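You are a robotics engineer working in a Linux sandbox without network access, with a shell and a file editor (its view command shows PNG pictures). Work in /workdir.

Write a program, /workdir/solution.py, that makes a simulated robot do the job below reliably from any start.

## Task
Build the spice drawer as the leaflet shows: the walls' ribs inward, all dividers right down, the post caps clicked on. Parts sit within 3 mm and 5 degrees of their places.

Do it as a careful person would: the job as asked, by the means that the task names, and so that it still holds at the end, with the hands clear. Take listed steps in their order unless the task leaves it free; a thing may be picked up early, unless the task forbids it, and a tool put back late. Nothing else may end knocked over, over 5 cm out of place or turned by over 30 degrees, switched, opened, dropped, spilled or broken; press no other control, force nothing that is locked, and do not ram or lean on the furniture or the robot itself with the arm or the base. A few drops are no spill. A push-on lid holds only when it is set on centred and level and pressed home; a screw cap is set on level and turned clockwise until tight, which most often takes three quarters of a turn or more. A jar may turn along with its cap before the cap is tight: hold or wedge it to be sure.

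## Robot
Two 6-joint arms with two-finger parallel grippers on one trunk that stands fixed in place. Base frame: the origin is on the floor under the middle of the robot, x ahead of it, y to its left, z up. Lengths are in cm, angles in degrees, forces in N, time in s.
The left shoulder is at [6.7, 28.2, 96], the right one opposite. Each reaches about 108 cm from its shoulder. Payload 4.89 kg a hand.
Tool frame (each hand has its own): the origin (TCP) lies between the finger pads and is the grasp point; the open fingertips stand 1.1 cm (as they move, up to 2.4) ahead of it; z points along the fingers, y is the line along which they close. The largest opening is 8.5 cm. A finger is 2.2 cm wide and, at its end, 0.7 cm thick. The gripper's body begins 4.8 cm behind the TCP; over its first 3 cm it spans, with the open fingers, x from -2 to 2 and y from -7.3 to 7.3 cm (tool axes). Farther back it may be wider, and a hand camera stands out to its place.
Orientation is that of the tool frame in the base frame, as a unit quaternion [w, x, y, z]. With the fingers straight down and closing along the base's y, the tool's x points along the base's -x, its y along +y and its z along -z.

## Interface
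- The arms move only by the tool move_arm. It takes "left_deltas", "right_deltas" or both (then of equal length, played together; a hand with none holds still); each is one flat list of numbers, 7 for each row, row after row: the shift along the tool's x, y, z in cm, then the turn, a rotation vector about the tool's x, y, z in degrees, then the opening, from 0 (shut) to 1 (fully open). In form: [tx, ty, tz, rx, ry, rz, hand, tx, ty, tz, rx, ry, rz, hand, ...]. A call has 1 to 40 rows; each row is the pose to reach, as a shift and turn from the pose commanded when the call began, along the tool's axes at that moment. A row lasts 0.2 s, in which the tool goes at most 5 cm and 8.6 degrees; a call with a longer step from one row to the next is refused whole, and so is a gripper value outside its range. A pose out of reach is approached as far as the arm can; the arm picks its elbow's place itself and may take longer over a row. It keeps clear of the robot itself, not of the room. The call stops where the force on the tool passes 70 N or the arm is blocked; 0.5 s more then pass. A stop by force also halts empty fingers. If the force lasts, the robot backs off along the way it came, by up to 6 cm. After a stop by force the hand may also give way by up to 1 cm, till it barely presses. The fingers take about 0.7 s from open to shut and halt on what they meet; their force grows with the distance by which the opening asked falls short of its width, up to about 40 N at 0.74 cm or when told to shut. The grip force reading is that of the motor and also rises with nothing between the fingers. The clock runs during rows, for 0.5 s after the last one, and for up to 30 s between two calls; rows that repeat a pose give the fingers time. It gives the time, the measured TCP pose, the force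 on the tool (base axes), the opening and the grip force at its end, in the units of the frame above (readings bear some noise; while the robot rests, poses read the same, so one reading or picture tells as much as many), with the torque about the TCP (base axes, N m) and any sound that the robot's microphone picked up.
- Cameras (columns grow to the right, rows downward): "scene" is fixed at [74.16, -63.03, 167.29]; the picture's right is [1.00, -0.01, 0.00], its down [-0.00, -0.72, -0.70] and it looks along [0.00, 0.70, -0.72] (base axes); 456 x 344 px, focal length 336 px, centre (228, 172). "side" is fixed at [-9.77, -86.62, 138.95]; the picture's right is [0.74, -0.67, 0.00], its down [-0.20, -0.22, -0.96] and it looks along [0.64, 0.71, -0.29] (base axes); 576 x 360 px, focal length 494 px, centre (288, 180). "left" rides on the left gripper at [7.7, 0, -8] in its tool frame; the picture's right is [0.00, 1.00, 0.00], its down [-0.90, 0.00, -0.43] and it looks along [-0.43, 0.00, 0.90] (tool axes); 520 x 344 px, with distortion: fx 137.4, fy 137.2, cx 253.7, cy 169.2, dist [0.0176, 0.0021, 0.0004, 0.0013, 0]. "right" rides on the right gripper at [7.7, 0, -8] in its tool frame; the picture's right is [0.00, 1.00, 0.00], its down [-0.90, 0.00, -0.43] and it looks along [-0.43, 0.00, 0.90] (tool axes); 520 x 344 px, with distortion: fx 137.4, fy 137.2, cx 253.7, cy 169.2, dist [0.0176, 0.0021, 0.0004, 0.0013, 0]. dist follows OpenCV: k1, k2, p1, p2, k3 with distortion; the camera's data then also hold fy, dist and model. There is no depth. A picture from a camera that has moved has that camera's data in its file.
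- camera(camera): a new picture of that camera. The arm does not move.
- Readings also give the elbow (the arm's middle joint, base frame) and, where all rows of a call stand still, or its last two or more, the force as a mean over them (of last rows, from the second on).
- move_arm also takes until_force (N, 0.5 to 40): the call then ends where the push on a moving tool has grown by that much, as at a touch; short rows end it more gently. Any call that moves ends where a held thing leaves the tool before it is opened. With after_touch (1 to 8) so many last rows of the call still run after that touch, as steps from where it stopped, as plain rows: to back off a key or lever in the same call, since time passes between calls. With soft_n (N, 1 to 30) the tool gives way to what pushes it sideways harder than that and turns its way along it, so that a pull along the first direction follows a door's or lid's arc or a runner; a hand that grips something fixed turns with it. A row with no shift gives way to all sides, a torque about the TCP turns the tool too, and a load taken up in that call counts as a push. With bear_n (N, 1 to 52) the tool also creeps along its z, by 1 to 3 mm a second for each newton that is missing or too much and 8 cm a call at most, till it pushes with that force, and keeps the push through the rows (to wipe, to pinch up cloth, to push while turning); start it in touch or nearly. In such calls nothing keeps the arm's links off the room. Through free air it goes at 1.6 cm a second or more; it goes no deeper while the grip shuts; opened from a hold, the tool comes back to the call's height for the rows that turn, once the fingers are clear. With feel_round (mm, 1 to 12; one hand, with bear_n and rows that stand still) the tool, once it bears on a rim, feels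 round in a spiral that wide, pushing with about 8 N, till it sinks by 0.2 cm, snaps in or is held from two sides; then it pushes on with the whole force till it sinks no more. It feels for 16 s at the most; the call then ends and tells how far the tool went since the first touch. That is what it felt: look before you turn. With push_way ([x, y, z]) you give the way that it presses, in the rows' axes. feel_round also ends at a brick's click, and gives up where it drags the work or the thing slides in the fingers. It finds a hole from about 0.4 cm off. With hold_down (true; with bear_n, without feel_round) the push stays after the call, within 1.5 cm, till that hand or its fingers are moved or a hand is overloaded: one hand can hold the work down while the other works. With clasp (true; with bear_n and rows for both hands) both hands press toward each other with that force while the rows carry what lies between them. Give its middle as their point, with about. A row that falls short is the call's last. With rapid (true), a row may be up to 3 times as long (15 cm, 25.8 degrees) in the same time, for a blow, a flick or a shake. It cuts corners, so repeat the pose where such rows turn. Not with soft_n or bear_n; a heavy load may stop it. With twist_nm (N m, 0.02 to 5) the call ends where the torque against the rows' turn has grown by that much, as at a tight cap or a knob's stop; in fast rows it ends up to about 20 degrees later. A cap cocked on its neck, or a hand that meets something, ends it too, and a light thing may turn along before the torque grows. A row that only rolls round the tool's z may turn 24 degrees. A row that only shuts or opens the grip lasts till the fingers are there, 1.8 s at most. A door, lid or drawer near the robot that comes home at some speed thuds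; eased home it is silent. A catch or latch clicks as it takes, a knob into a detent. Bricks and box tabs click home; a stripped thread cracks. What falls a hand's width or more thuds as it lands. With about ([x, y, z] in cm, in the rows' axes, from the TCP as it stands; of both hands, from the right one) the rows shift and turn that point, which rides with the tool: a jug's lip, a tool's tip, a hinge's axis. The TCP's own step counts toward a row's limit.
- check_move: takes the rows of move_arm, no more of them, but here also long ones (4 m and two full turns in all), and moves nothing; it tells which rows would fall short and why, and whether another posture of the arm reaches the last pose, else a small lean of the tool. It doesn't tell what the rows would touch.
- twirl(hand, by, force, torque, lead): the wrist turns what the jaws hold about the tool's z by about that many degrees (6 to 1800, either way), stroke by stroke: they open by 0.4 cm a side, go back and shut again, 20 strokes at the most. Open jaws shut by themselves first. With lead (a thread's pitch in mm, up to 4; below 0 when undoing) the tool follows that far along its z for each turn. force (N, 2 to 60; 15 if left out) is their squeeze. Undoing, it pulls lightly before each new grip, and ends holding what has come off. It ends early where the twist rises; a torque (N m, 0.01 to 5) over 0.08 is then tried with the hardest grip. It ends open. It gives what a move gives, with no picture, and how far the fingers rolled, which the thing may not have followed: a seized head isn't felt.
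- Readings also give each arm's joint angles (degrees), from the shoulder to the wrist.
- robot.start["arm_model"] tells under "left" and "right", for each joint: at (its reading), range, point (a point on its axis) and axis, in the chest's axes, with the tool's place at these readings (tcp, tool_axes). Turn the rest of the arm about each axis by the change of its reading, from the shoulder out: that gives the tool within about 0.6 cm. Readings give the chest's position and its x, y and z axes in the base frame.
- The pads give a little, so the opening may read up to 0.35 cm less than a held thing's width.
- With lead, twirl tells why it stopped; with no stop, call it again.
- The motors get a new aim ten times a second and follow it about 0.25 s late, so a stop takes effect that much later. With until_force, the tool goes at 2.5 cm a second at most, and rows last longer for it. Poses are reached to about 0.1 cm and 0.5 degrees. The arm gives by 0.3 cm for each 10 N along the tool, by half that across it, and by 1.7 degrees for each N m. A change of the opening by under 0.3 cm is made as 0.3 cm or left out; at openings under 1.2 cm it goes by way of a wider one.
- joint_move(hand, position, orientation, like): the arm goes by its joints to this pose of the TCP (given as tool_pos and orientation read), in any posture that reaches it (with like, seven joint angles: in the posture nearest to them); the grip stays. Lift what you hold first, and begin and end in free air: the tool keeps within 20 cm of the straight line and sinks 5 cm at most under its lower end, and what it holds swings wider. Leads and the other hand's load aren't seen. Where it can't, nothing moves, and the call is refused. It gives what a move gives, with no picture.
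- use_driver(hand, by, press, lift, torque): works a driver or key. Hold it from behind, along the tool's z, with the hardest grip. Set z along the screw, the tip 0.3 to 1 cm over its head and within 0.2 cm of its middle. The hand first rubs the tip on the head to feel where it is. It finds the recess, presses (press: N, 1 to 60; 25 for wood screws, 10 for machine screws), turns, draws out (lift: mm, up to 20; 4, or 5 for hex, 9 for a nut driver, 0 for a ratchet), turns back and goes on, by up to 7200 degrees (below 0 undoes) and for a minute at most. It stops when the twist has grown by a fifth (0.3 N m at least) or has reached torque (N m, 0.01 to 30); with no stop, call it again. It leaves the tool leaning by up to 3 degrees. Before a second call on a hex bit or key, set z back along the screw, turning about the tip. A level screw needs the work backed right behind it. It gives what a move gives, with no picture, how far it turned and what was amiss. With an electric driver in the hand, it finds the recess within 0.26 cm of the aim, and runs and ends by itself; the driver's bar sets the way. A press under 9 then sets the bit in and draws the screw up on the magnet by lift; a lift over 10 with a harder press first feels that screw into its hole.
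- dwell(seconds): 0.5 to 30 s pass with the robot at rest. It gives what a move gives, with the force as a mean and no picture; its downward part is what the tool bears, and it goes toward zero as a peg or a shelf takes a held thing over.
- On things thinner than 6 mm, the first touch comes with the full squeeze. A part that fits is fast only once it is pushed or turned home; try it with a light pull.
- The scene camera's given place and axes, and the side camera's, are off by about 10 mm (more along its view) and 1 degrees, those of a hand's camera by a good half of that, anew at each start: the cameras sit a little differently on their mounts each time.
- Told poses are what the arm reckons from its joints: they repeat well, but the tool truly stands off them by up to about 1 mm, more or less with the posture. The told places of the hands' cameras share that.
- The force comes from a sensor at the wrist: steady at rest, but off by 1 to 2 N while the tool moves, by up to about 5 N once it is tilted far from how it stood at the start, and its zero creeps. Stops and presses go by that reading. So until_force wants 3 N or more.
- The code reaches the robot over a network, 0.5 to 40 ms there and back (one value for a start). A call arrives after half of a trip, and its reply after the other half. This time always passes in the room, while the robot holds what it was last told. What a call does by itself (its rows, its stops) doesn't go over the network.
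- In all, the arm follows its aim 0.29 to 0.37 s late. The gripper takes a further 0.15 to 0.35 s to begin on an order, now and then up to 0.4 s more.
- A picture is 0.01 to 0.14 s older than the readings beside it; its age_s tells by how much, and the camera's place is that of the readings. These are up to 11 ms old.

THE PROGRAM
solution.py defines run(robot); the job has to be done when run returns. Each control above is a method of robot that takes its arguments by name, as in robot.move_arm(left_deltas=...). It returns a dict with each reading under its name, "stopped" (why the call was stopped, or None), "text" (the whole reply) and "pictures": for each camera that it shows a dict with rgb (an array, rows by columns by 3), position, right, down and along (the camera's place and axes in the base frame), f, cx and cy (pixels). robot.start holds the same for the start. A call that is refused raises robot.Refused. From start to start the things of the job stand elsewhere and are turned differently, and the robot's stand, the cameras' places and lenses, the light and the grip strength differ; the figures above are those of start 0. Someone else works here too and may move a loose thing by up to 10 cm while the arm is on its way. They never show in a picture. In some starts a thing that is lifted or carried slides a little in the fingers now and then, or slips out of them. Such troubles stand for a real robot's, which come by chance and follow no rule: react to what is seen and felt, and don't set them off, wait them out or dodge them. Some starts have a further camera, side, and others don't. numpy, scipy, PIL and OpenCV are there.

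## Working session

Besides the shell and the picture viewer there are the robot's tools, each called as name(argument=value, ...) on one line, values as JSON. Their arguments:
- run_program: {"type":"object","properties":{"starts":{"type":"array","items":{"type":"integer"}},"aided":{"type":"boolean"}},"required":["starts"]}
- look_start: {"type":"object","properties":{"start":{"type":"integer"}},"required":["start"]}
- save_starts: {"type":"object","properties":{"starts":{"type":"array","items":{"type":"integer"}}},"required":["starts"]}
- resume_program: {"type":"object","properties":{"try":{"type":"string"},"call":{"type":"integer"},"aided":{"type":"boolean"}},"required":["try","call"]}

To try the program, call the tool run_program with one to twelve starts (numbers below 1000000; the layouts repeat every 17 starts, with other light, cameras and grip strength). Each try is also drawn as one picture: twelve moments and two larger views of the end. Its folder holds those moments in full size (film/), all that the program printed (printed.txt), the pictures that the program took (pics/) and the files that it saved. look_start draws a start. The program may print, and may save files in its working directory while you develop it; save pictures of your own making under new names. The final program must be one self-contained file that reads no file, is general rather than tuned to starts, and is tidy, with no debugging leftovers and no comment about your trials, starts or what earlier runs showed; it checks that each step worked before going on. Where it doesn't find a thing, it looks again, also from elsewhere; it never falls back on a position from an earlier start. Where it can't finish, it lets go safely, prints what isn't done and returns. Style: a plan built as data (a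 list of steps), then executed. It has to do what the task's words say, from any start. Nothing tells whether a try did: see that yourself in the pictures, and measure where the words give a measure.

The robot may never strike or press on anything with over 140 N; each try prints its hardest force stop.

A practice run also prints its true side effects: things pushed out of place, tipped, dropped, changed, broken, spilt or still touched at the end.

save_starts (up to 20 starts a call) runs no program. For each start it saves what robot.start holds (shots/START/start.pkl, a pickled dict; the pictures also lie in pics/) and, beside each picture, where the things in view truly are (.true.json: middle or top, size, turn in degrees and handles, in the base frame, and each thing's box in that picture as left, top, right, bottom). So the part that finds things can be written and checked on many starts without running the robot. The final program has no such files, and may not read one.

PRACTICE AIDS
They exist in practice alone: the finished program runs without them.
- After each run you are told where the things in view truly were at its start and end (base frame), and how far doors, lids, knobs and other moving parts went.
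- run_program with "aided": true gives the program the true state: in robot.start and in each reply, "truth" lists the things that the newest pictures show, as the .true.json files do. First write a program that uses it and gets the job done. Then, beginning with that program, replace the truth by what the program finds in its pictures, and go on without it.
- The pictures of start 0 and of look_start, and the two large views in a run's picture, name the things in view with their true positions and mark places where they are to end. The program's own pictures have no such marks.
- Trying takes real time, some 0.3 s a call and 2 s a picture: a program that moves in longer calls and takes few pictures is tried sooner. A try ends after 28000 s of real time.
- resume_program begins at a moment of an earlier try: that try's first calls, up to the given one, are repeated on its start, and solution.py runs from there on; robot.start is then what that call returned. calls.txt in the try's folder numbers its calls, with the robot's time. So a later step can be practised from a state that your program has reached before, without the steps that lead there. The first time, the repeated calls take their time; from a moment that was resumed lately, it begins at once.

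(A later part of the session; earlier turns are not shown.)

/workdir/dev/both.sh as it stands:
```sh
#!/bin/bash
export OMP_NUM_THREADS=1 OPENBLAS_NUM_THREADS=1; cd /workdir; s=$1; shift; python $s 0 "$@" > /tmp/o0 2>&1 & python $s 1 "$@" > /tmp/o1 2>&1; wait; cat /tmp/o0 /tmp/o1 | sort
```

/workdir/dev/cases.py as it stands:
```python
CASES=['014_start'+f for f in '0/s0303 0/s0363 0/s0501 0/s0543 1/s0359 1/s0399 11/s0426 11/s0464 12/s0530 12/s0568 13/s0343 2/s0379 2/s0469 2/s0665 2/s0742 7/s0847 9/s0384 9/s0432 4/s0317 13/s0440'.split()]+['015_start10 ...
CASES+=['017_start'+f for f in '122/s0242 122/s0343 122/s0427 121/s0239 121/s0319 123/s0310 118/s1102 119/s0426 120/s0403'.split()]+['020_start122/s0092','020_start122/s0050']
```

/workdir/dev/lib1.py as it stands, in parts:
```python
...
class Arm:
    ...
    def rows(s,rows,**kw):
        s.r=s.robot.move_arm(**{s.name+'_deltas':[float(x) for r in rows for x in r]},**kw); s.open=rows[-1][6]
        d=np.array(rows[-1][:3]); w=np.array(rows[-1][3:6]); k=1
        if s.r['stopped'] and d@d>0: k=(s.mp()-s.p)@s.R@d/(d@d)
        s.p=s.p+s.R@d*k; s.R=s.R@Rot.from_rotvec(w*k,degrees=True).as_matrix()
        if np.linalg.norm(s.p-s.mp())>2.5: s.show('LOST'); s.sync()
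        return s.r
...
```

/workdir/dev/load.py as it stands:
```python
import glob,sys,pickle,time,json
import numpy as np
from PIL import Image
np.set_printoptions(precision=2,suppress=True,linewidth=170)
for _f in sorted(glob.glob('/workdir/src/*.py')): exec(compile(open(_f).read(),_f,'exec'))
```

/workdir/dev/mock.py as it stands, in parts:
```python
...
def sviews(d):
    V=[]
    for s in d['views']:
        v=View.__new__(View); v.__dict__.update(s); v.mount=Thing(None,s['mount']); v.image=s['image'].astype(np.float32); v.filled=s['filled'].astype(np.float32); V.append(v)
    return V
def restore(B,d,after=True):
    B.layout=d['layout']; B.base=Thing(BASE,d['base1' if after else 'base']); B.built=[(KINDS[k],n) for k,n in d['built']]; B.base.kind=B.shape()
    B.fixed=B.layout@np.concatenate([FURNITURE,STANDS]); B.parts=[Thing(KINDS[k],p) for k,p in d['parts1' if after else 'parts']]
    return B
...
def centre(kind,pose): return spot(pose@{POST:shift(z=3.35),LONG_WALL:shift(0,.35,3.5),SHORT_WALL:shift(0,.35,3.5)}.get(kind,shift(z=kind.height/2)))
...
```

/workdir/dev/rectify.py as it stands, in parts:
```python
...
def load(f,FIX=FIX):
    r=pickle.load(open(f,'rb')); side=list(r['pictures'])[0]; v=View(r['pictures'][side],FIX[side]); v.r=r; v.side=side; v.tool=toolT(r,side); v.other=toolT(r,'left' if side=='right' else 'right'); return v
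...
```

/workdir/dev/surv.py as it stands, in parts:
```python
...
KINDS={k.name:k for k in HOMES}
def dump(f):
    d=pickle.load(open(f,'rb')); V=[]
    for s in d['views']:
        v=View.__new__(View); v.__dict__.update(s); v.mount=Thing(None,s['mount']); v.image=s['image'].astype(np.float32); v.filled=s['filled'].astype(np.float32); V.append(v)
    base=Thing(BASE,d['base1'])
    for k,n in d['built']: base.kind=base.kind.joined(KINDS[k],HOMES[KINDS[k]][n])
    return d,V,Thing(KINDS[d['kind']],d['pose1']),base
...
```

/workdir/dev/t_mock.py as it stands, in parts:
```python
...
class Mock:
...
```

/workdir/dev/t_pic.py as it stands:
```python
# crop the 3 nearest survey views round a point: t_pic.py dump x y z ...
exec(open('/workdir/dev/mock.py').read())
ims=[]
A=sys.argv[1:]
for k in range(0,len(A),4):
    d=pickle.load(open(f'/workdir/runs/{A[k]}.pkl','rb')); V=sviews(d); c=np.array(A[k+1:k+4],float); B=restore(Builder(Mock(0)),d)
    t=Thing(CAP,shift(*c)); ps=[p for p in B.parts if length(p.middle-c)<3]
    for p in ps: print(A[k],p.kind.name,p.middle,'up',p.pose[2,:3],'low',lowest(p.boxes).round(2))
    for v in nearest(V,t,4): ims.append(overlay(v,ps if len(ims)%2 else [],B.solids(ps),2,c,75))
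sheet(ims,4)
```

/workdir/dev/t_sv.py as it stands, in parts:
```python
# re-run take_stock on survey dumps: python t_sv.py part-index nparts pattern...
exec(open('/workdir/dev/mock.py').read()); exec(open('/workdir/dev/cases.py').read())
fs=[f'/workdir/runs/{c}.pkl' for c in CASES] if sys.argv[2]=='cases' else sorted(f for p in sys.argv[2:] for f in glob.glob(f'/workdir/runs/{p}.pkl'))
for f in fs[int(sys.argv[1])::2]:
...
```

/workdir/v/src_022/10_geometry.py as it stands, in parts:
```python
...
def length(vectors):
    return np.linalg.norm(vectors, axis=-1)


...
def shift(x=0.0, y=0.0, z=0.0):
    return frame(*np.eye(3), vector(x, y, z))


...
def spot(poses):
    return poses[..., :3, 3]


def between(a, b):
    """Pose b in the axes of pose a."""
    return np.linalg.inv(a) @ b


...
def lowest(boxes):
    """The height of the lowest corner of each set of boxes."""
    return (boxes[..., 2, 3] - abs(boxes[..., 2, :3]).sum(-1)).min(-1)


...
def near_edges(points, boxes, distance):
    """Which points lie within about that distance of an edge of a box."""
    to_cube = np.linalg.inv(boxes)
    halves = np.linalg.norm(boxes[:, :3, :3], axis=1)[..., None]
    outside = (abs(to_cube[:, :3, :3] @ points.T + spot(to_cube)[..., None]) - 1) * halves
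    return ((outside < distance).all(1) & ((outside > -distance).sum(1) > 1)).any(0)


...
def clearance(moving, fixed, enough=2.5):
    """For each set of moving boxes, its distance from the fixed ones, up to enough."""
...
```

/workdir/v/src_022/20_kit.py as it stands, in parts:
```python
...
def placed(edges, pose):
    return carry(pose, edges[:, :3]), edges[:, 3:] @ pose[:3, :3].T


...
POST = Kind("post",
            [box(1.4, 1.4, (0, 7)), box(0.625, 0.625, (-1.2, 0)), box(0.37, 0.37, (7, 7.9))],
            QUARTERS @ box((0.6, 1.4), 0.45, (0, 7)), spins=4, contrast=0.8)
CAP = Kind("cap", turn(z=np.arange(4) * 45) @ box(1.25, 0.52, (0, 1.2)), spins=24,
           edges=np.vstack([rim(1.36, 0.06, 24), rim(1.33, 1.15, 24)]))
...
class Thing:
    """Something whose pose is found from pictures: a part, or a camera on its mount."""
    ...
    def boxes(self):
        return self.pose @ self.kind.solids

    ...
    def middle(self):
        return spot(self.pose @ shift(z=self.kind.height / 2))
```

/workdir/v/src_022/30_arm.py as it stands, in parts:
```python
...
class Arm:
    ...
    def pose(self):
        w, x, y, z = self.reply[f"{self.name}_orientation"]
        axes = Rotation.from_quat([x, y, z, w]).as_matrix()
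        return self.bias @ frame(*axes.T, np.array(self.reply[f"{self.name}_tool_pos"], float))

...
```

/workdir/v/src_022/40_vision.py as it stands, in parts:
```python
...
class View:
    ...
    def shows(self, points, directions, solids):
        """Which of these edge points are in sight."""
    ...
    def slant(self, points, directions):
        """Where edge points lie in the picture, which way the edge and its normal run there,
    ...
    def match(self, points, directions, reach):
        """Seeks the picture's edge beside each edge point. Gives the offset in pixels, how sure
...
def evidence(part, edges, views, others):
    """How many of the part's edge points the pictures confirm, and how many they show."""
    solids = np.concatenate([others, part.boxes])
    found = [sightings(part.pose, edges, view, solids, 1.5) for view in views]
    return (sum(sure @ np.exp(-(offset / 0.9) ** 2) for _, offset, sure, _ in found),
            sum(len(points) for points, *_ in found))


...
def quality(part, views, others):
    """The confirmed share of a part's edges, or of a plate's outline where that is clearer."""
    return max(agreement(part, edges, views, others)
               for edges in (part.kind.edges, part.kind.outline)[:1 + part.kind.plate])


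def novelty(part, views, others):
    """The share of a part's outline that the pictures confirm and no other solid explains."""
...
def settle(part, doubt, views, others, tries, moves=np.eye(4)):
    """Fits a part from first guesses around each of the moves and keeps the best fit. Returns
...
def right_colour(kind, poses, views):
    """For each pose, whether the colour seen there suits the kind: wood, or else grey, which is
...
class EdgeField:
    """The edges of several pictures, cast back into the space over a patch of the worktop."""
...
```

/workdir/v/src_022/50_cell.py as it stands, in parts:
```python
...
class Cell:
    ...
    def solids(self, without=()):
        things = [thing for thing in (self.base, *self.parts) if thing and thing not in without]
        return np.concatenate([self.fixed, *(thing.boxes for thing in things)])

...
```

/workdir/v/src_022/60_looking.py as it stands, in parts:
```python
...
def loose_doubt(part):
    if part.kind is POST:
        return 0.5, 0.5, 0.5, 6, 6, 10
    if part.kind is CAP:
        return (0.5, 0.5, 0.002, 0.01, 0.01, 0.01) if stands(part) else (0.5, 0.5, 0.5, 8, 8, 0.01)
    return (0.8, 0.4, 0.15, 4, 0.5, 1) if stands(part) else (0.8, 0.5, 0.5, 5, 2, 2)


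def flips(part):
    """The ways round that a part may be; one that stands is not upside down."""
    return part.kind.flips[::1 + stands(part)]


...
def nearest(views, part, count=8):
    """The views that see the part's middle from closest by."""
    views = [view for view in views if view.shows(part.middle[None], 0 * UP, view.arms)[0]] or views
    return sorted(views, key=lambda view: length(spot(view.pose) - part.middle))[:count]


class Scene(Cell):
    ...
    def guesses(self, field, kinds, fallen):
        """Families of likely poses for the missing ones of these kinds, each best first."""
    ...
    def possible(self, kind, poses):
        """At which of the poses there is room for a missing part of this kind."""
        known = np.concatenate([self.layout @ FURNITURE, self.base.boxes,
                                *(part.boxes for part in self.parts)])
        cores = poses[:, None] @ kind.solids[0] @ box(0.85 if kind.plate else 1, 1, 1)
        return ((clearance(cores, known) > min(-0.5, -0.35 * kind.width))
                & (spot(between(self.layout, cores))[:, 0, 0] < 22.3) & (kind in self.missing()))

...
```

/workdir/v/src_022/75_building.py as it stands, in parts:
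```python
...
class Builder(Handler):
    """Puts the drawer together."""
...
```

run_program(starts=[127,128,129,130], aided=true)

```text
start 127: the program ran to its end; ended at 1772 s after 887 calls; force stops 0; side effects: none; picture: runs/023_start127/film.png
truly, at the start (base frame, cm): corner post middle [73.7, 28.8, 95.4], turned -122.0 degrees; corner post middle [73.1, -22.2, 95.5], turned -112.0 degrees; corner post middle [68.8, 34.0, 95.9], turned -90.0 degrees; corner post middle [68.8, -28.0, 95.9], turned -90.0 degrees; long wall middle [89.3, 35.6, 95.1], turned 0.0 degrees; short wall middle [89.3, -33.3, 95.1], turned 180.0 degrees; long wall middle [89.3, 39.2, 95.1], turned 0.0 degrees; short wall middle [89.3, -36.9, 95.1], turned 180.0 degrees; long divider middle [89.3, 24.5, 94.1], turned 0.0 degrees; long divider middle [89.4, 28.1, 94.1], turned 0.0 degrees; long divider middle [89.3, 31.7, 94.1], turned 0.0 degrees; cross divider middle [89.3, -18.5, 94.1], turned 0.0 degrees; cross divider middle [89.3, -22.1, 94.1], turned 0.0 degrees; cross divider middle [89.3, -25.7, 94.1], turned 0.0 degrees; cross divider middle [89.3, -29.3, 94.1], turned 0.0 degrees; post cap middle [73.4, -34.0, 91.6], turned -179.0 degrees
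truly, at the end (base frame, cm): corner post middle [66.2, 18.0, 95.9], turned -180.0 degrees; corner post middle [66.2, -12.0, 95.9], turned 180.0 degrees; corner post middle [90.2, 17.9, 95.9], turned 180.0 degrees; corner post middle [90.2, -12.0, 95.9], turned 90.0 degrees; long wall middle [66.6, 3.1, 96.1], turned -90.0 degrees; short wall middle [78.1, 17.7, 96.1], turned 180.0 degrees; long wall middle [89.8, 3.0, 96.1], turned 90.0 degrees; short wall middle [78.2, -11.6, 96.1], turned 0.0 degrees; long divider middle [78.2, 3.0, 95.1], turned -90.0 degrees; long divider middle [84.0, 3.0, 95.1], turned -90.0 degrees; long divider middle [72.4, 3.0, 95.1], turned 90.0 degrees; cross divider middle [78.1, 6.0, 95.1], turned 0.0 degrees; cross divider middle [78.2, -5.6, 95.1], turned 0.0 degrees; cross divider middle [78.2, 11.8, 95.1], turned 0.0 degrees; cross divider middle [78.1, 0.2, 95.1], turned 0.0 degrees; post cap middle [66.2, 18.0, 100.3], turned -94.0 degrees
c887 END real 2035 pics 276

start 128: the program ran to its end; ended at 1915 s after 915 calls; force stops 0; side effects: none; picture: runs/023_start128/film.png
truly, at the start (base frame, cm): corner post middle [70.7, 26.1, 92.4], turned 2.0 degrees; corner post middle [69.7, -23.8, 95.5], turned -176.0 degrees; corner post middle [63.8, 34.0, 95.9], turned -90.0 degrees; corner post middle [63.8, -28.0, 95.9], turned -90.0 degrees; long wall middle [84.3, 35.7, 95.1], turned 0.0 degrees; short wall middle [84.3, -33.3, 95.1], turned -180.0 degrees; long wall middle [84.3, 39.3, 95.1], turned 0.0 degrees; short wall middle [84.3, -36.9, 95.1], turned -180.0 degrees; long divider middle [84.5, 24.5, 94.1], turned 1.0 degrees; long divider middle [84.4, 28.1, 94.1], turned 0.0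 degrees; long divider middle [84.3, 31.7, 94.1], turned 0.0 degrees; cross divider middle [84.3, -18.5, 94.1], turned 0.0 degrees; cross divider middle [84.3, -22.1, 94.1], turned 0.0 degrees; cross divider middle [84.3, -25.7, 94.1], turned 0.0 degrees; cross divider middle [84.3, -29.3, 94.1], turned 0.0 degrees; post cap middle [58.9, 38.0, 91.6], turned -108.0 degrees
truly, at the end (base frame, cm): corner post middle [85.4, 18.1, 95.9], turned 180.0 degrees; corner post middle [85.3, -12.0, 95.9], turned 180.0 degrees; corner post middle [61.4, 18.2, 95.9], turned -90.0 degrees; corner post middle [61.2, -11.9, 95.9], turned -90.0 degrees; long wall middle [61.7, 3.1, 96.1], turned -90.0 degrees; short wall middle [73.5, 17.7, 96.1], turned 180.0 degrees; long wall middle [85.0, 3.1, 96.1], turned 90.0 degrees; short wall middle [73.2, -11.6, 96.1], turned 0.0 degrees; long divider middle [79.2, 3.1, 95.1], turned -90.0 degrees; long divider middle [73.4, 3.1, 95.1], turned 90.0 degrees; long divider middle [67.6, 3.1, 95.1], turned 90.0 degrees; cross divider middle [73.5, 11.9, 95.1], turned 0.0 degrees; cross divider middle [73.4, 0.2, 95.1], turned 0.0 degrees; cross divider middle [73.3, -5.6, 95.1], turned 0.0 degrees; cross divider middle [73.4, 6.0, 95.1], turned 180.0 degrees; post cap middle [61.4, 18.2, 100.3], turned 40.0 degrees
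c915 END real 2222 pics 282

start 129: the program ran to its end; ended at 1455 s after 734 calls; force stops 0; side effects: none; picture: runs/023_start129/film.png
truly, at the start (base frame, cm): corner post middle [64.7, 28.2, 95.5], turned -158.0 degrees; corner post middle [60.0, -15.5, 95.5], turned -85.0 degrees; corner post middle [63.8, 39.0, 95.9], turned -90.0 degrees; corner post middle [63.8, -23.0, 95.9], turned -90.0 degrees; long wall middle [84.3, 40.6, 95.1], turned 0.0 degrees; short wall middle [84.3, -28.3, 95.1], turned 180.0 degrees; long wall middle [84.3, 44.2, 95.1], turned 0.0 degrees; short wall middle [84.3, -31.9, 95.1], turned 180.0 degrees; long divider middle [84.3, 29.5, 94.1], turned 0.0 degrees; long divider middle [84.3, 33.1, 94.1], turned 0.0 degrees; long divider middle [84.3, 36.7, 94.1], turned 0.0 degrees; cross divider middle [84.3, -13.5, 94.1], turned 0.0 degrees; cross divider middle [84.3, -17.1, 94.1], turned 0.0 degrees; cross divider middle [84.3, -20.7, 94.1], turned 0.0 degrees; cross divider middle [84.3, -24.3, 94.1], turned 0.0 degrees; post cap middle [70.9, 50.6, 91.6], turned 40.0 degrees
truly, at the end (base frame, cm): corner post middle [85.5, 22.9, 95.9], turned -90.0 degrees; corner post middle [61.3, -7.0, 95.9], turned -91.0 degrees; corner post middle [61.5, 23.1, 95.9], turned 0.0 degrees; corner post middle [85.3, -7.2, 95.9], turned 0.0 degrees; long wall middle [61.7, 8.1, 96.1], turned -90.0 degrees; short wall middle [73.5, 22.6, 96.1], turned 180.0 degrees; long wall middle [85.0, 7.9, 96.1], turned 90.0 degrees; short wall middle [73.3, -6.8, 96.1], turned 0.0 degrees; long divider middle [79.1, 7.9, 95.1], turned -90.0 degrees; long divider middle [73.3, 8.0, 95.1], turned 90.0 degrees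; long divider middle [67.5, 8.0, 95.1], turned 90.0 degrees; cross divider middle [73.3, 5.1, 95.1], turned 0.0 degrees; cross divider middle [73.4, 10.9, 95.1], turned 0.0 degrees; cross divider middle [73.5, 16.7, 95.1], turned 0.0 degrees; cross divider middle [73.3, -0.7, 95.1], turned 0.0 degrees; post cap middle [61.5, 23.1, 100.3], turned 69.0 degrees
c734 END real 1754 pics 220

start 130: the program ran to its end; ended at 1553 s after 747 calls; force stops 0; side effects: none; picture: runs/023_start130/film.png
truly, at the start (base frame, cm): corner post middle [65.4, 17.9, 95.5], turned 91.0 degrees; corner post middle [65.9, -23.1, 95.5], turned -40.0 degrees; corner post middle [68.8, 29.0, 95.9], turned -90.0 degrees; corner post middle [72.6, -31.7, 95.5], turned 54.0 degrees; long wall middle [89.3, 30.6, 95.1], turned 0.0 degrees; short wall middle [89.3, -38.3, 95.1], turned 180.0 degrees; long wall middle [89.3, 34.2, 95.1], turned 0.0 degrees; short wall middle [89.3, -41.9, 95.1], turned 180.0 degrees; long divider middle [89.3, 19.5, 94.1], turned 0.0 degrees; long divider middle [89.3, 23.1, 94.1], turned 0.0 degrees; long divider middle [89.4, 26.6, 94.1], turned 0.0 degrees; cross divider middle [89.3, -23.5, 94.1], turned 0.0 degrees; cross divider middle [89.3, -27.1, 94.1], turned 0.0 degrees; cross divider middle [89.3, -30.7, 94.1], turned 0.0 degrees; cross divider middle [89.3, -34.3, 94.1], turned 0.0 degrees; post cap middle [66.1, 36.8, 91.6], turned 175.0 degrees
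truly, at the end (base frame, cm): corner post middle [90.4, 12.9, 95.9], turned 89.0 degrees; corner post middle [90.1, -17.2, 95.9], turned 0.0 degrees; corner post middle [66.4, 13.1, 95.9], turned -91.0 degrees; corner post middle [66.1, -16.9, 95.9], turned -2.0 degrees; long wall middle [89.9, -2.1, 96.1], turned 89.0 degrees; short wall middle [78.4, 12.6, 96.1], turned 179.0 degrees; long wall middle [66.7, -1.9, 96.1], turned -91.0 degrees; short wall middle [78.2, -16.7, 96.1], turned -1.0 degrees; long divider middle [84.1, -2.1, 95.1], turned -90.0 degrees; long divider middle [72.5, -2.0, 95.1], turned -91.0 degrees; long divider middle [78.3, -2.0, 95.1], turned -90.0 degrees; cross divider middle [78.4, 0.9, 95.1], turned -1.0 degrees; cross divider middle [78.4, 6.7, 95.1], turned 0.0 degrees; cross divider middle [78.3, -4.9, 95.1], turned 0.0 degrees; cross divider middle [78.2, -10.7, 95.1], turned -1.0 degrees; post cap middle [66.4, 13.1, 100.3], turned -143.0 degrees
c747 END real 1812 pics 226
```

```bash
cd /workdir; for s in 127 128 129 130; do echo == $s; grep -n "!!\|STOP\|SOUND.*thud\|tamp\|hand_over\|recover" runs/023_start$s/log.txt | cut -c1-170; grep -c snap runs/023_start$s/log.txt; done
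```

```text
== 127
197:[ 709.6 c348]    STOP stopped in row 5 (right hand): the held thing left the tool; the commanded pose is now the measured one [[81.9, -33.03, 108.47]]
198:[ 709.6 c348]    !! Lost a short wall slipped out of the right hand
199:[ 709.6 c348] recover
302:[1067.6 c523]    SOUND ['heard: thud']
303:[1067.6 c523]    STOP stopped in row 16 (right hand): the held thing left the tool; the commanded pose is now the measured one [[73.44, -31.5, 105.81]]
304:[1067.6 c523]    !! Lost a cap slipped out of the right hand
305:[1067.6 c523] recover
332:[1177.6 c580]  hand_over right [-12. -15.   7.]
4
== 128
30:[ 164.4 c79]   !! Lost the left hand missed its grip
31:[ 164.4 c79] recover
53:[ 294.4 c144]   !! Lost a cap is not where it was
54:[ 294.4 c144] recover
4
== 129
4
== 130
4
```

```bash
cd /workdir; sed -n 1,75p runs/023_start128/log.txt | cut -c1-420
```

```text
[   0.0 c0] get_bearings
[  66.7 c46]  take_stock <20>
[  66.7 c46]   stock [] [('post', [-9.9, 22.9, -0.3, -3.2, 88.6, 0.1]), ('post', [-13.5, 31.0, -0.1, 0.5, -0.3, -0.3]), ('post', [-13.5, -31.0, -0.2, -0.1, -0.3, -0.1]), ('post', [-7.6, -26.8, -0.6, -0.2, 0.1, 4.1]), ('cap', [22.2, 9.3, -2.1, 1.0, 39.6, -0.2]), ('cap', [19.3, 5.4, -1.6, 0.0, 0.0, 0.0]), ('cap', [-8.4, -38.1, -1.6, -0.0, 0.0, 0.0]), ('cap', [18.4, -7.8, -1.6, 0.0, 0.0, 0.0]), ('long wall', [7.0, 32.2,
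[  66.7 c46] stage_caps
[  66.7 c46]  scheme cap@[95.71 -4.88 91.  ] [-5. -5.  0.]
[  66.7 c46]   -> right set 0 x0.5 z0.9 t-30 rest None
[  66.7 c46]  inspect right cap@[95.71 -4.88 91.  ]
[ 105.2 c50]   locate [-0.05  0.01 -0.    0.   -0.   -0.  ] q 0.56 [24.41 38.  ]
[ 105.2 c50]   inspected [18.3 -7.8 -1.6  0.   0.   0. ] up [-0.  0.  1.]
[ 105.2 c50]  scheme cap@[95.67 -4.87 91.  ] [-5. -5.  0.]
[ 105.2 c50]   -> right set 0 x0.5 z0.9 t-30 rest None
[ 105.2 c50]  take right cap@[95.67 -4.87 91.  ] G 3 [v,v]
[ 111.9 c53]   locate [-0.    0.01 -0.    0.   -0.   -0.  ] q 0.60 [25.87 39.  ]
[ 117.9 c56]   gap 2.8 34.6 F [2.6, -1.2, -0.4]
[ 119.8 c57]  leave right [-5. -5.  0.]
[ 119.8 c57]   hover right [-5. -5.  0.]
[ 131.3 c63]    measure 3 part [ 0.07  0.02 -0.02 -0.32 -2.62  0.07] base [-0.04  0.01  0.01] q 0.46 0.77 rel [-4.95 -4.93  2.45]
[ 135.5 c65]   feel 4 left 0.36 F [2.1, -0.9, 1.8] T [0.06, 0.24, 0.08] miss [0.03 0.01 0.36]
[ 135.5 c65]   let_go right
[ 140.2 c67]  scheme cap@[96.63  8.29 91.  ] [-5.  5.  0.]
[ 140.2 c67]   -> left set 0 x0.5 z0.9 t-30 rest None
[ 140.2 c67]  inspect left cap@[96.63  8.29 91.  ]
[ 151.5 c72]   locate [-0.03  0.01  0.   -0.01  0.01  0.  ] q 0.43 [18.75 37.  ]
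[ 151.5 c72]   inspected [19.2  5.4 -1.6  0.   0.   0. ] up [-0.  0.  1.]
[ 151.5 c72]  scheme cap@[96.6  8.3 91. ] [-5.  5.  0.]
[ 151.5 c72]   -> left set 0 x0.5 z0.9 t-30 rest None
[ 151.5 c72]  take left cap@[96.6  8.3 91. ] G 3 [v,v]
[ 156.6 c75]   locate [ 0.01 -0.    0.    0.01  0.01 -0.01] q 0.49 [22.84 38.  ]
[ 162.5 c78]   gap 0.0 27.2 F [-0.6, 1.4, -1.6]
[ 164.4 c79]   !! Lost the left hand missed its grip
[ 164.4 c79] recover
[ 164.4 c79]  free_hands
[ 239.1 c125]  review <20>
[ 239.1 c125]  take_stock <20>
[ 239.1 c125]   stock [] [('cap', [19.8, -0.4, -1.6, 0.0, 0.0, 0.0]), ('post', [-9.9, 22.9, -0.3, -2.5, 88.7, 0.9]), ('post', [-13.5, 31.0, -0.2, 0.3, -0.7, -0.7]), ('post', [-13.5, -31.0, -0.2, -0.2, -0.0, 0.4]), ('post', [-7.6, -26.8, -0.6, -0.1, 0.1, 4.7]), ('cap', [22.4, 9.3, -2.4, -0.8, 43.6, 0.5]), ('cap', [-8.4, -38.1, -1.6, 0.0, 0.0, 0.0]), ('cap', [-5.0, -5.1, 0.0, -0.0, 0.0, 75.0]), ('long wall', [7.0, 32.3
[ 239.1 c125] stage_caps
[ 239.1 c125]  scheme cap@[99.76 12.2  90.2 ] [-5.  5.  0.]
[ 239.1 c125]   -> no grasp
[ 239.1 c125]  inspect left cap@[99.76 12.2  90.2 ]
[ 259.2 c129]   locate [-0.95  0.3   1.46 -0.52  2.41  0.01] q 0.15 [ 5.68 24.  ]
[ 259.2 c129]   inspected [22.7  9.6 -0.7 -1.3 46.   0.7] up [-0.72 -0.02  0.69]
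[ 259.2 c129]  scheme cap@[100.07  12.52  91.91] [-5.  5.  0.]
[ 259.2 c129]   -> no grasp
[ 259.2 c129]  drag cap@[100.07  12.52  91.91]
[ 262.2 c130]   gap 0.0 25.2 F [-0.2, 3.9, -1.2]
[ 270.9 c132]   feel 4 left 0.74 F [-0.3, 2.3, -2.0] T [-0.35, -0.2, -0.09] miss [-0.32  0.21  0.63]
[ 274.4 c133]   wipe left [-1.5  2.6  0. ] went [-1.44  2.23 -2.01] tilt 31 F [3.5, -6.4, 12.1]
[ 276.9 c134]   feel 25 left 0.89 F [-0.9, 2.4, -1.1] T [-0.34, -0.18, -0.1] miss [-0.05  0.31 -0.84]
[ 287.2 c140]  scheme cap@[99.56 14.09 91.29] [-5.  5.  0.]
[ 287.2 c140]   -> no grasp
[ 287.2 c140]  inspect left cap@[99.56 14.09 91.29]
[ 294.4 c144]   locate [ 0.31  0.19  0.25 -1.07  4.79  0.  ] q 0.28 [ 7.11 17.  ]
[ 294.4 c144]   !! Lost a cap is not where it was
[ 294.4 c144] recover
[ 294.4 c144]  free_hands
[ 369.9 c189]  review <20>
[ 369.9 c189]  take_stock <20>
[ 369.9 c189]   stock [] [('cap', [-18.4, 35.0, -1.6, 0.0, 0.0, 0.0]), ('cap', [19.8, -0.4, -1.6, 0.0, 0.0, 0.0]), ('post', [-9.9, 23.0, -0.2, -1.2, 89.6, 0.6]), ('post', [-13.5, 31.0, -0.1, 0.7, -0.5, 0.0]), ('post', [-13.5, -31.0, -0.1, -0.1, -0.1, -0.3]), ('post', [-7.6, -26.8, -0.5, -0.3, -0.1, 3.6]), ('cap', [-8.4, -38.1, -1.6, 0.0, 0.0, 0.0]), ('cap', [-5.0, -5.1, 0.0, -0.0, 0.0, 75.0]), ('long wall', [7.0, 32.
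[ 369.9 c189] stage_caps
[ 369.9 c189]  scheme cap@[97.16  2.51 91.  ] [-5.  5.  0.]
[ 369.9 c189]   -> left set 0 x-0.6 z0.9 t36 rest None
[ 369.9 c189]  inspect left cap@[97.16  2.51 91.  ]
[ 390.2 c193]   locate [ 0.05 -0.05  0.   -0.   -0.   -0.  ] q 0.41 [21.04 38.  ]
[ 390.2 c193]   inspected [19.8 -0.4 -1.6  0.   0.   0. ] up [-0.  0.  1.]
[ 390.2 c193]  scheme cap@[97.21  2.46 91.  ] [-5.  5.  0.]
[ 390.2 c193]   -> left set 0 x-0.6 z0.9 t36 rest None
[ 390.2 c193]  take left cap@[97.21  2.46 91.  ] G 14 [v,v]
[ 399.1 c196]   locate [-0.02 -0.    0.   -0.01  0.01  0.  ] q 0.45 [20.5 38. ]
[ 404.9 c199]   gap 2.8 34.2 F [-0.9, 2.4, -1.0]
[ 406.8 c200]  leave left [-5.  5.  0.]
[ 406.8 c200]   hover left [-5.  5.  0.]
[ 426.5 c207]    measure 3 part [-0.05 -0.08 -0.1  -0.65  1.93  0.05] base [ 0.04 -0.05  0.04] q 0.49 0.82 rel [-4.96  4.98  2.49]
[ 430.8 c209]   feel 4 left 0.25 F [-0.2, 1.3, -1.1] T [-0.15, -0.18, -0.07] miss [0.   0.04 0.24]
[ 430.8 c209]   let_go left
[ 435.5 c211] install post [0,1,2,3]
```

```bash
cd /workdir; export OMP_NUM_THREADS=1 OPENBLAS_NUM_THREADS=1; python dev/t_pic.py 023_start128/s0046 58.9 38 91.6 023_start128/s0046 100 12.3 91; cat > /tmp/t1.py <<'P'
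exec(open('/workdir/dev/mock.py').read())
for f in ('s0046','s0125','s0189'):
  d=pickle.load(open(f'/workdir/runs/023_start128/{f}.pkl','rb')); V=sviews(d); B=restore(Builder(Mock(0)),d)
  fake=[p for p in B.parts if p.kind is CAP and (p.pose[2,2]<.9 or p.middle[0]<60)]
  B.parts=[p for p in B.parts if p not in fake]
  p=Thing(CAP,shift(58.9,38,91)); near=nearest(V,p); o=B.solids()
  m=settle(p,loose_doubt(p),near,o,1)
  print(spot(p.pose),m,novelty(p,near,o),evidence(p,CAP.edges,near,o),B.possible(CAP,p.pose[None]),right_colour(CAP,p.pose[None],V))
  for p in fake: print(' fake',spot(p.pose),novelty(p,nearest(V,p),o),evidence(p,CAP.edges,nearest(V,p),o))
  mid=spot(B.layout)[:2]
  F=EdgeField(V,mid-(26,58),mid+(24,52),known=B.solids()[len(B.fixed):])
  for kind,poses in B.guesses(F,[CAP],False):
    poses=poses[B.possible(kind,poses)]
    e=length(spot(poses)-(58.9,38,91)); print(len(poses),e.argmin(),e.min())
P
python /tmp/t1.py
```

```text
023_start128/s0046 cap [99.94 12.19 90.95] up [-0.64  0.02  0.77] low 89.68
[58.96 37.88 91.  ] 0.5289730638962142 0.5100669615590119 (np.float64(85.1646632872905), 151) [ True] [ True]
 fake [99.56 12.2  90.49] 0.430998358717601 (np.float64(70.73935649778674), 115)
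115 2 0.22819173257885636
[58.94 37.88 91.  ] 0.5115901201515414 0.49475110110597714 (np.float64(82.36600934439817), 151) [ True] [ True]
 fake [99.76 12.2  90.2 ] 0.1910720873691382 (np.float64(56.791474811241976), 91)
108 2 0.09037971371453538
[58.97 37.89 91.  ] 0.48514460387008984 0.4600732290333854 (np.float64(104.30608983206932), 205) [ True] [ True]
 fake [58.97 37.89 91.  ] 0.463454602496954 (np.float64(105.08488627196981), 205)
119 2 0.09037971371453538
```

View /workdir/v/a.png

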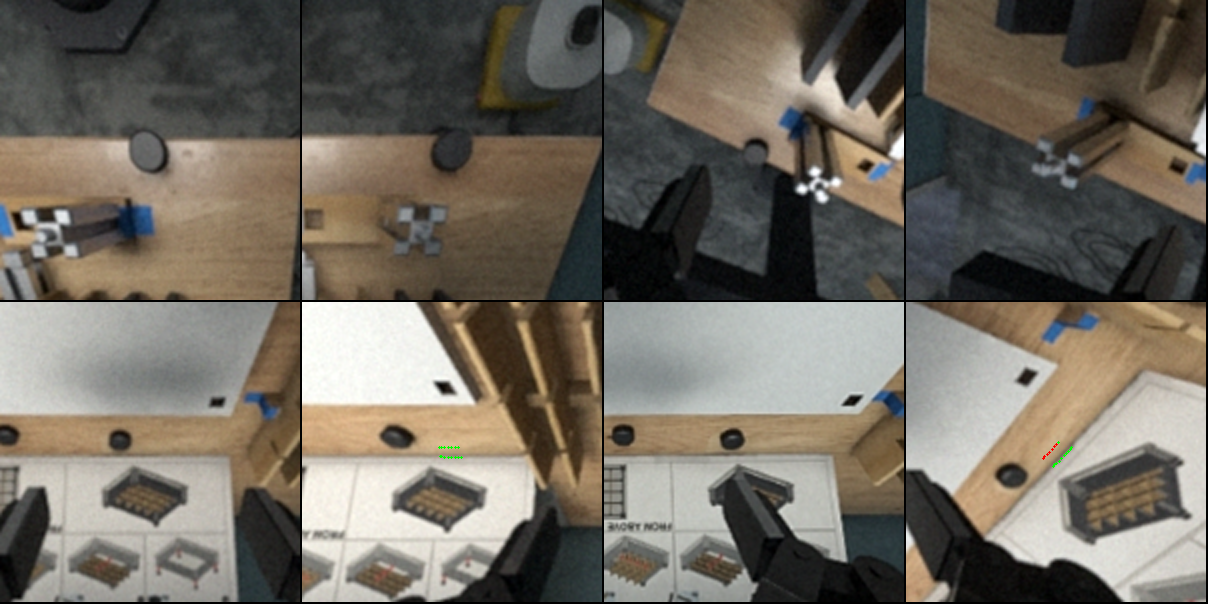

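```bash
cd /workdir; export OMP_NUM_THREADS=1 OPENBLAS_NUM_THREADS=1; cat > /tmp/t1.py <<'P'
exec(open('/workdir/dev/mock.py').read())
d=pickle.load(open(f'/workdir/runs/023_start128/s0046.pkl','rb')); V=sviews(d); B=restore(Builder(Mock(0)),d)
B.parts=[p for p in B.parts if p.kind.plate]
mid=spot(B.layout)[:2]
F=EdgeField(V,mid-(26,58),mid+(24,52),known=B.solids()[len(B.fixed):])
for kind,poses in B.guesses(F,[CAP],False):
    poses=poses[B.possible(kind,poses)]
    e=length(spot(poses)-(58.9,38,91)); print(len(poses),e.argmin(),e.min())
    for q in poses[:20]:
        p=Thing(CAP,q); settle(p,loose_doubt(p),nearest(V,p,6),B.solids(),1,flips(p)); print(spot(q),spot(p.pose),round(novelty(p,nearest(V,p),B.solids()),2),evidence(p,CAP.edges,nearest(V,p),B.solids()))
P
python /tmp/t1.py
```

```text
112 5 0.22819173257885636
[95.61 -4.83 91.  ] [95.71 -4.88 91.  ] 0.7 (np.float64(200.19090419925598), 278)
[ 68.86 -35.08  91.  ] [ 68.98 -35.2   91.  ] 0.66 (np.float64(196.78732444884596), 287)
[96.61  8.17 91.  ] [96.64  8.28 91.  ] 0.64 (np.float64(203.52208753488895), 306)
[ 63.86 -19.33  91.  ] [ 64.01 -19.37  91.  ] 0.1 (np.float64(23.95873914674866), 139)
[63.86 25.17 91.  ] [63.99 25.28 91.  ] 0.08 (np.float64(19.86610586065155), 132)
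[59.11 37.92 91.  ] [58.95 37.89 91.  ] 0.42 (np.float64(87.44701699999254), 189)
[68.36 25.92 92.6 ] [68.48 26.03 92.6 ] 0.14 (np.float64(42.691629104866735), 296)
[78.36 22.92 92.6 ] [78.34 22.96 92.6 ] 0.03 (np.float64(15.54494211913713), 165)
[ 75.86 -16.83  92.6 ] [ 75.82 -17.02  92.6 ] 0.05 (np.float64(23.50055709331137), 190)
[70.11 50.92 91.  ] [69.93 51.08 91.  ] 0.04 (np.float64(25.498602086597305), 267)
[ 92.11 -17.08  92.6 ] [ 92.09 -17.88  92.6 ] 0.03 (np.float64(18.641083118485852), 133)
[56.86 -8.08 91.  ] [56.64 -8.35 91.  ] 0.11 (np.float64(36.12529252607915), 288)
[ 56.86 -14.08  91.  ] [ 56.79 -14.3   91.  ] 0.1 (np.float64(33.253727184904626), 287)
[66.86 50.92 91.  ] [66.77 51.11 91.  ] 0.04 (np.float64(28.361654077763024), 307)
[56.86 -9.83 91.  ] [56.66 -9.96 91.  ] 0.12 (np.float64(40.31367687638606), 305)
[56.86 15.17 91.  ] [56.76 15.25 91.  ] 0.11 (np.float64(35.56182474340793), 306)
[56.86 18.42 91.  ] [56.62 18.47 91.  ] 0.11 (np.float64(32.76991660950374), 289)
[56.86  7.17 91.  ] [56.75  7.55 91.  ] 0.11 (np.float64(36.128559158695566), 299)
[57.11  5.17 92.6 ] [56.97  5.25 92.6 ] 0.09 (np.float64(27.91694319468974), 293)
[73.36 50.92 91.  ] [73.25 51.08 91.  ] 0.05 (np.float64(23.984597061096025), 248)
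```

```bash
cd /workdir; cat > dev/t_pool.py <<'P'
# collect fitted cap/post candidates with labels
exec(open('/workdir/dev/mock.py').read()); exec(open('/workdir/dev/cases.py').read())
fs=sorted(glob.glob('/workdir/runs/01[567]_*/s004[0-9].pkl')+glob.glob('/workdir/runs/023_*/s0046.pkl'))
fs+=[f'/workdir/runs/{c}.pkl' for c in CASES]+['/workdir/runs/023_start128/s0125.pkl']+sorted(glob.glob('/workdir/runs/023_start127/s0[3-6]*.pkl'))
os.makedirs('/workdir/v/pool',exist_ok=True)
for f in fs[int(sys.argv[1])::2]:
    d=pickle.load(open(f,'rb')); V=sviews(d); B=restore(Builder(Mock(0)),d); t=time.time()
    T=[np.array(x['centre']) for x in d['truth'] or [] if x['name']=='corner post']
    def real(p):
        if p.kind is POST: return not T or length(np.array(T)-centre(POST,p.pose)).min()<.8
        if p.kind is CAP: return lowest(p.boxes)>90.6 and quality(p,nearest(V,p),B.solids([p]))>.36
        return True
    B.parts=[p for p in B.parts if real(p)]
    true=[(p.kind.name,p.pose) for p in B.parts if not p.kind.plate]
    B.missing=lambda:[CAP,POST]
    m=spot(B.layout)[:2]; F=EdgeField(V,m-(26,58),m+(24,52),known=B.solids()[len(B.fixed):]); pool=[]
    for fallen in (False,True):
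        for k,(kind,P) in enumerate(B.guesses(F,[CAP,POST],fallen)):
            P=P[B.possible(kind,P)]
            for n,q in enumerate(P[:16]):
                p=Thing(kind,q); settle(p,loose_doubt(p),nearest(V,p,6),B.solids(),1,flips(p))
                if B.possible(kind,p.pose[None])[0] and novelty(p,nearest(V,p),B.solids())>.2: pool.append((kind.name,p.pose,fallen,k,n))
    pickle.dump(dict(f=f,true=true,pool=pool,keep=[(p.kind.name,p.pose) for p in B.parts],T=T),open('/workdir/v/pool/'+f[14:-4].replace('/','_')+'.pkl','wb'))
    print(f[14:-4],round(time.time()-t),len(true),len(pool),flush=True)
P
(dev/both.sh dev/t_pool.py x > /tmp/pool.txt 2>&1 &); sleep 300; cat /tmp/o0 /tmp/o1
```

```text
015_start100/s0046 50 8 39
015_start102/s0046 49 8 58
015_start104/s0046 50 8 75
015_start106/s0046 48 8 21
015_start108/s0046 38 8 61
015_start110/s0046 43 8 41
015_start101/s0046 48 8 67
015_start103/s0046 47 8 22
015_start105/s0046 43 8 47
015_start107/s0046 48 8 31
015_start109/s0046 46 8 52
015_start111/s0046 46 8 49
```

```bash
cd /workdir; cat > dev/t_feat.py <<'P'
exec(open('/workdir/dev/mock.py').read())
fs=sorted(glob.glob('/workdir/v/pool/0*.pkl')); rows=[]
EXTRA={'017_start122/s0242':(81.2,26.3,93.8)}
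for g in fs[int(sys.argv[1])::2]:
    r=pickle.load(open(g,'rb')); d=pickle.load(open(r['f'],'rb')); V=sviews(d); B=restore(Builder(Mock(0)),d)
    B.parts=[Thing(KINDS[k],p) for k,p in r['keep']]
    items=[(p,1,-1) for p in B.parts if not p.kind.plate]
    for k,pose,fallen,fam,n in r['pool']:
        p=Thing(KINDS[k],pose)
        lab=2 if k=='post' and r['T'] and length(np.array(r['T'])-centre(POST,pose)).min()<1.2 else 0
        items.append((p,lab,fallen*10+fam))
    for p,lab,fam in items:
        near=nearest(V,p); o=B.solids([p]); S=np.concatenate([o,p.boxes]); E=p.kind.edges
        pts,dirs=placed(E,p.pose); borrowed=near_edges(pts,o,0.7); conf=np.zeros((len(near),len(E))); shown=conf.copy(); ang=conf.copy()
        for i,v in enumerate(near):
            s=v.shows(pts,dirs,S)
            if s.any():
                off,sure,_=v.match(pts[s],dirs[s],1.5); conf[i,s]=sure*np.exp(-(off/.9)**2); shown[i,s]=1
                al=v.slant(pts[s],dirs[s])[1]; ang[i,s]=np.arctan2(al[:,1],al[:,0])
        rows.append(dict(f=r['f'][14:-4],kind=p.kind.name,pose=p.pose,lab=lab,fam=fam,conf=conf,shown=shown,ang=ang,borrowed=borrowed,low=lowest(p.boxes),
            colour=right_colour(p.kind,p.pose[None],near)[0],touch=clearance(p.boxes[None],o)[0],rel=spot(between(B.layout,shift(*p.middle)))))
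pickle.dump(rows,open(f'/workdir/v/feat{sys.argv[1]}.pkl','wb'))
P
sleep 570; cat /tmp/o0 /tmp/o1 | wc -l
```

```text
39
```

```bash
sleep 560; cat /tmp/o0 /tmp/o1 | wc -l; cat /tmp/pool.txt | wc -l
```

```text
66
0
```

```bash
cd /workdir; sleep 45; cat /tmp/pool.txt | tail -42; dev/both.sh dev/t_feat.py x; ls -la v/feat*
```

```text
015_start104/s0046 50 8 75
015_start105/s0046 43 8 47
015_start106/s0046 48 8 21
015_start107/s0046 48 8 31
015_start108/s0046 38 8 61
015_start108/s0761 34 0 65
015_start109/s0046 46 8 52
015_start110/s0046 43 8 41
015_start110/s0372 36 4 27
015_start111/s0046 46 8 49
016_start112/s0046 43 8 26
016_start113/s0046 42 8 64
016_start114/s0044 36 8 42
016_start115/s0046 43 8 69
016_start116/s0046 46 8 57
016_start117/s0046 43 8 60
017_start118/s0046 47 8 56
017_start118/s1102 55 0 39
017_start119/s0046 39 8 76
017_start119/s0426 43 4 53
017_start120/s0046 45 8 64
017_start120/s0403 48 4 52
017_start121/s0046 43 8 39
017_start121/s0239 46 4 36
017_start121/s0319 48 4 27
017_start122/s0046 44 8 73
017_start122/s0242 34 6 78
017_start122/s0343 42 4 68
017_start122/s0427 33 4 68
017_start123/s0046 46 7 55
017_start123/s0310 56 4 38
017_start124/s0046 50 8 65
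017_start125/s0046 49 8 38
020_start122/s0050 42 4 71
020_start122/s0092 49 4 71
023_start127/s0046 52 8 75
023_start127/s0394 44 4 65
023_start127/s0569 49 1 60
023_start128/s0046 42 7 48
023_start128/s0125 48 7 44
023_start129/s0046 50 8 59
023_start130/s0046 41 8 71
-rw-r--r-- 1 agent agent 79812432 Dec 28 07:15 v/feat0.pkl
-rw-r--r-- 1 agent agent 74391666 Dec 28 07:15 v/feat1.pkl
```

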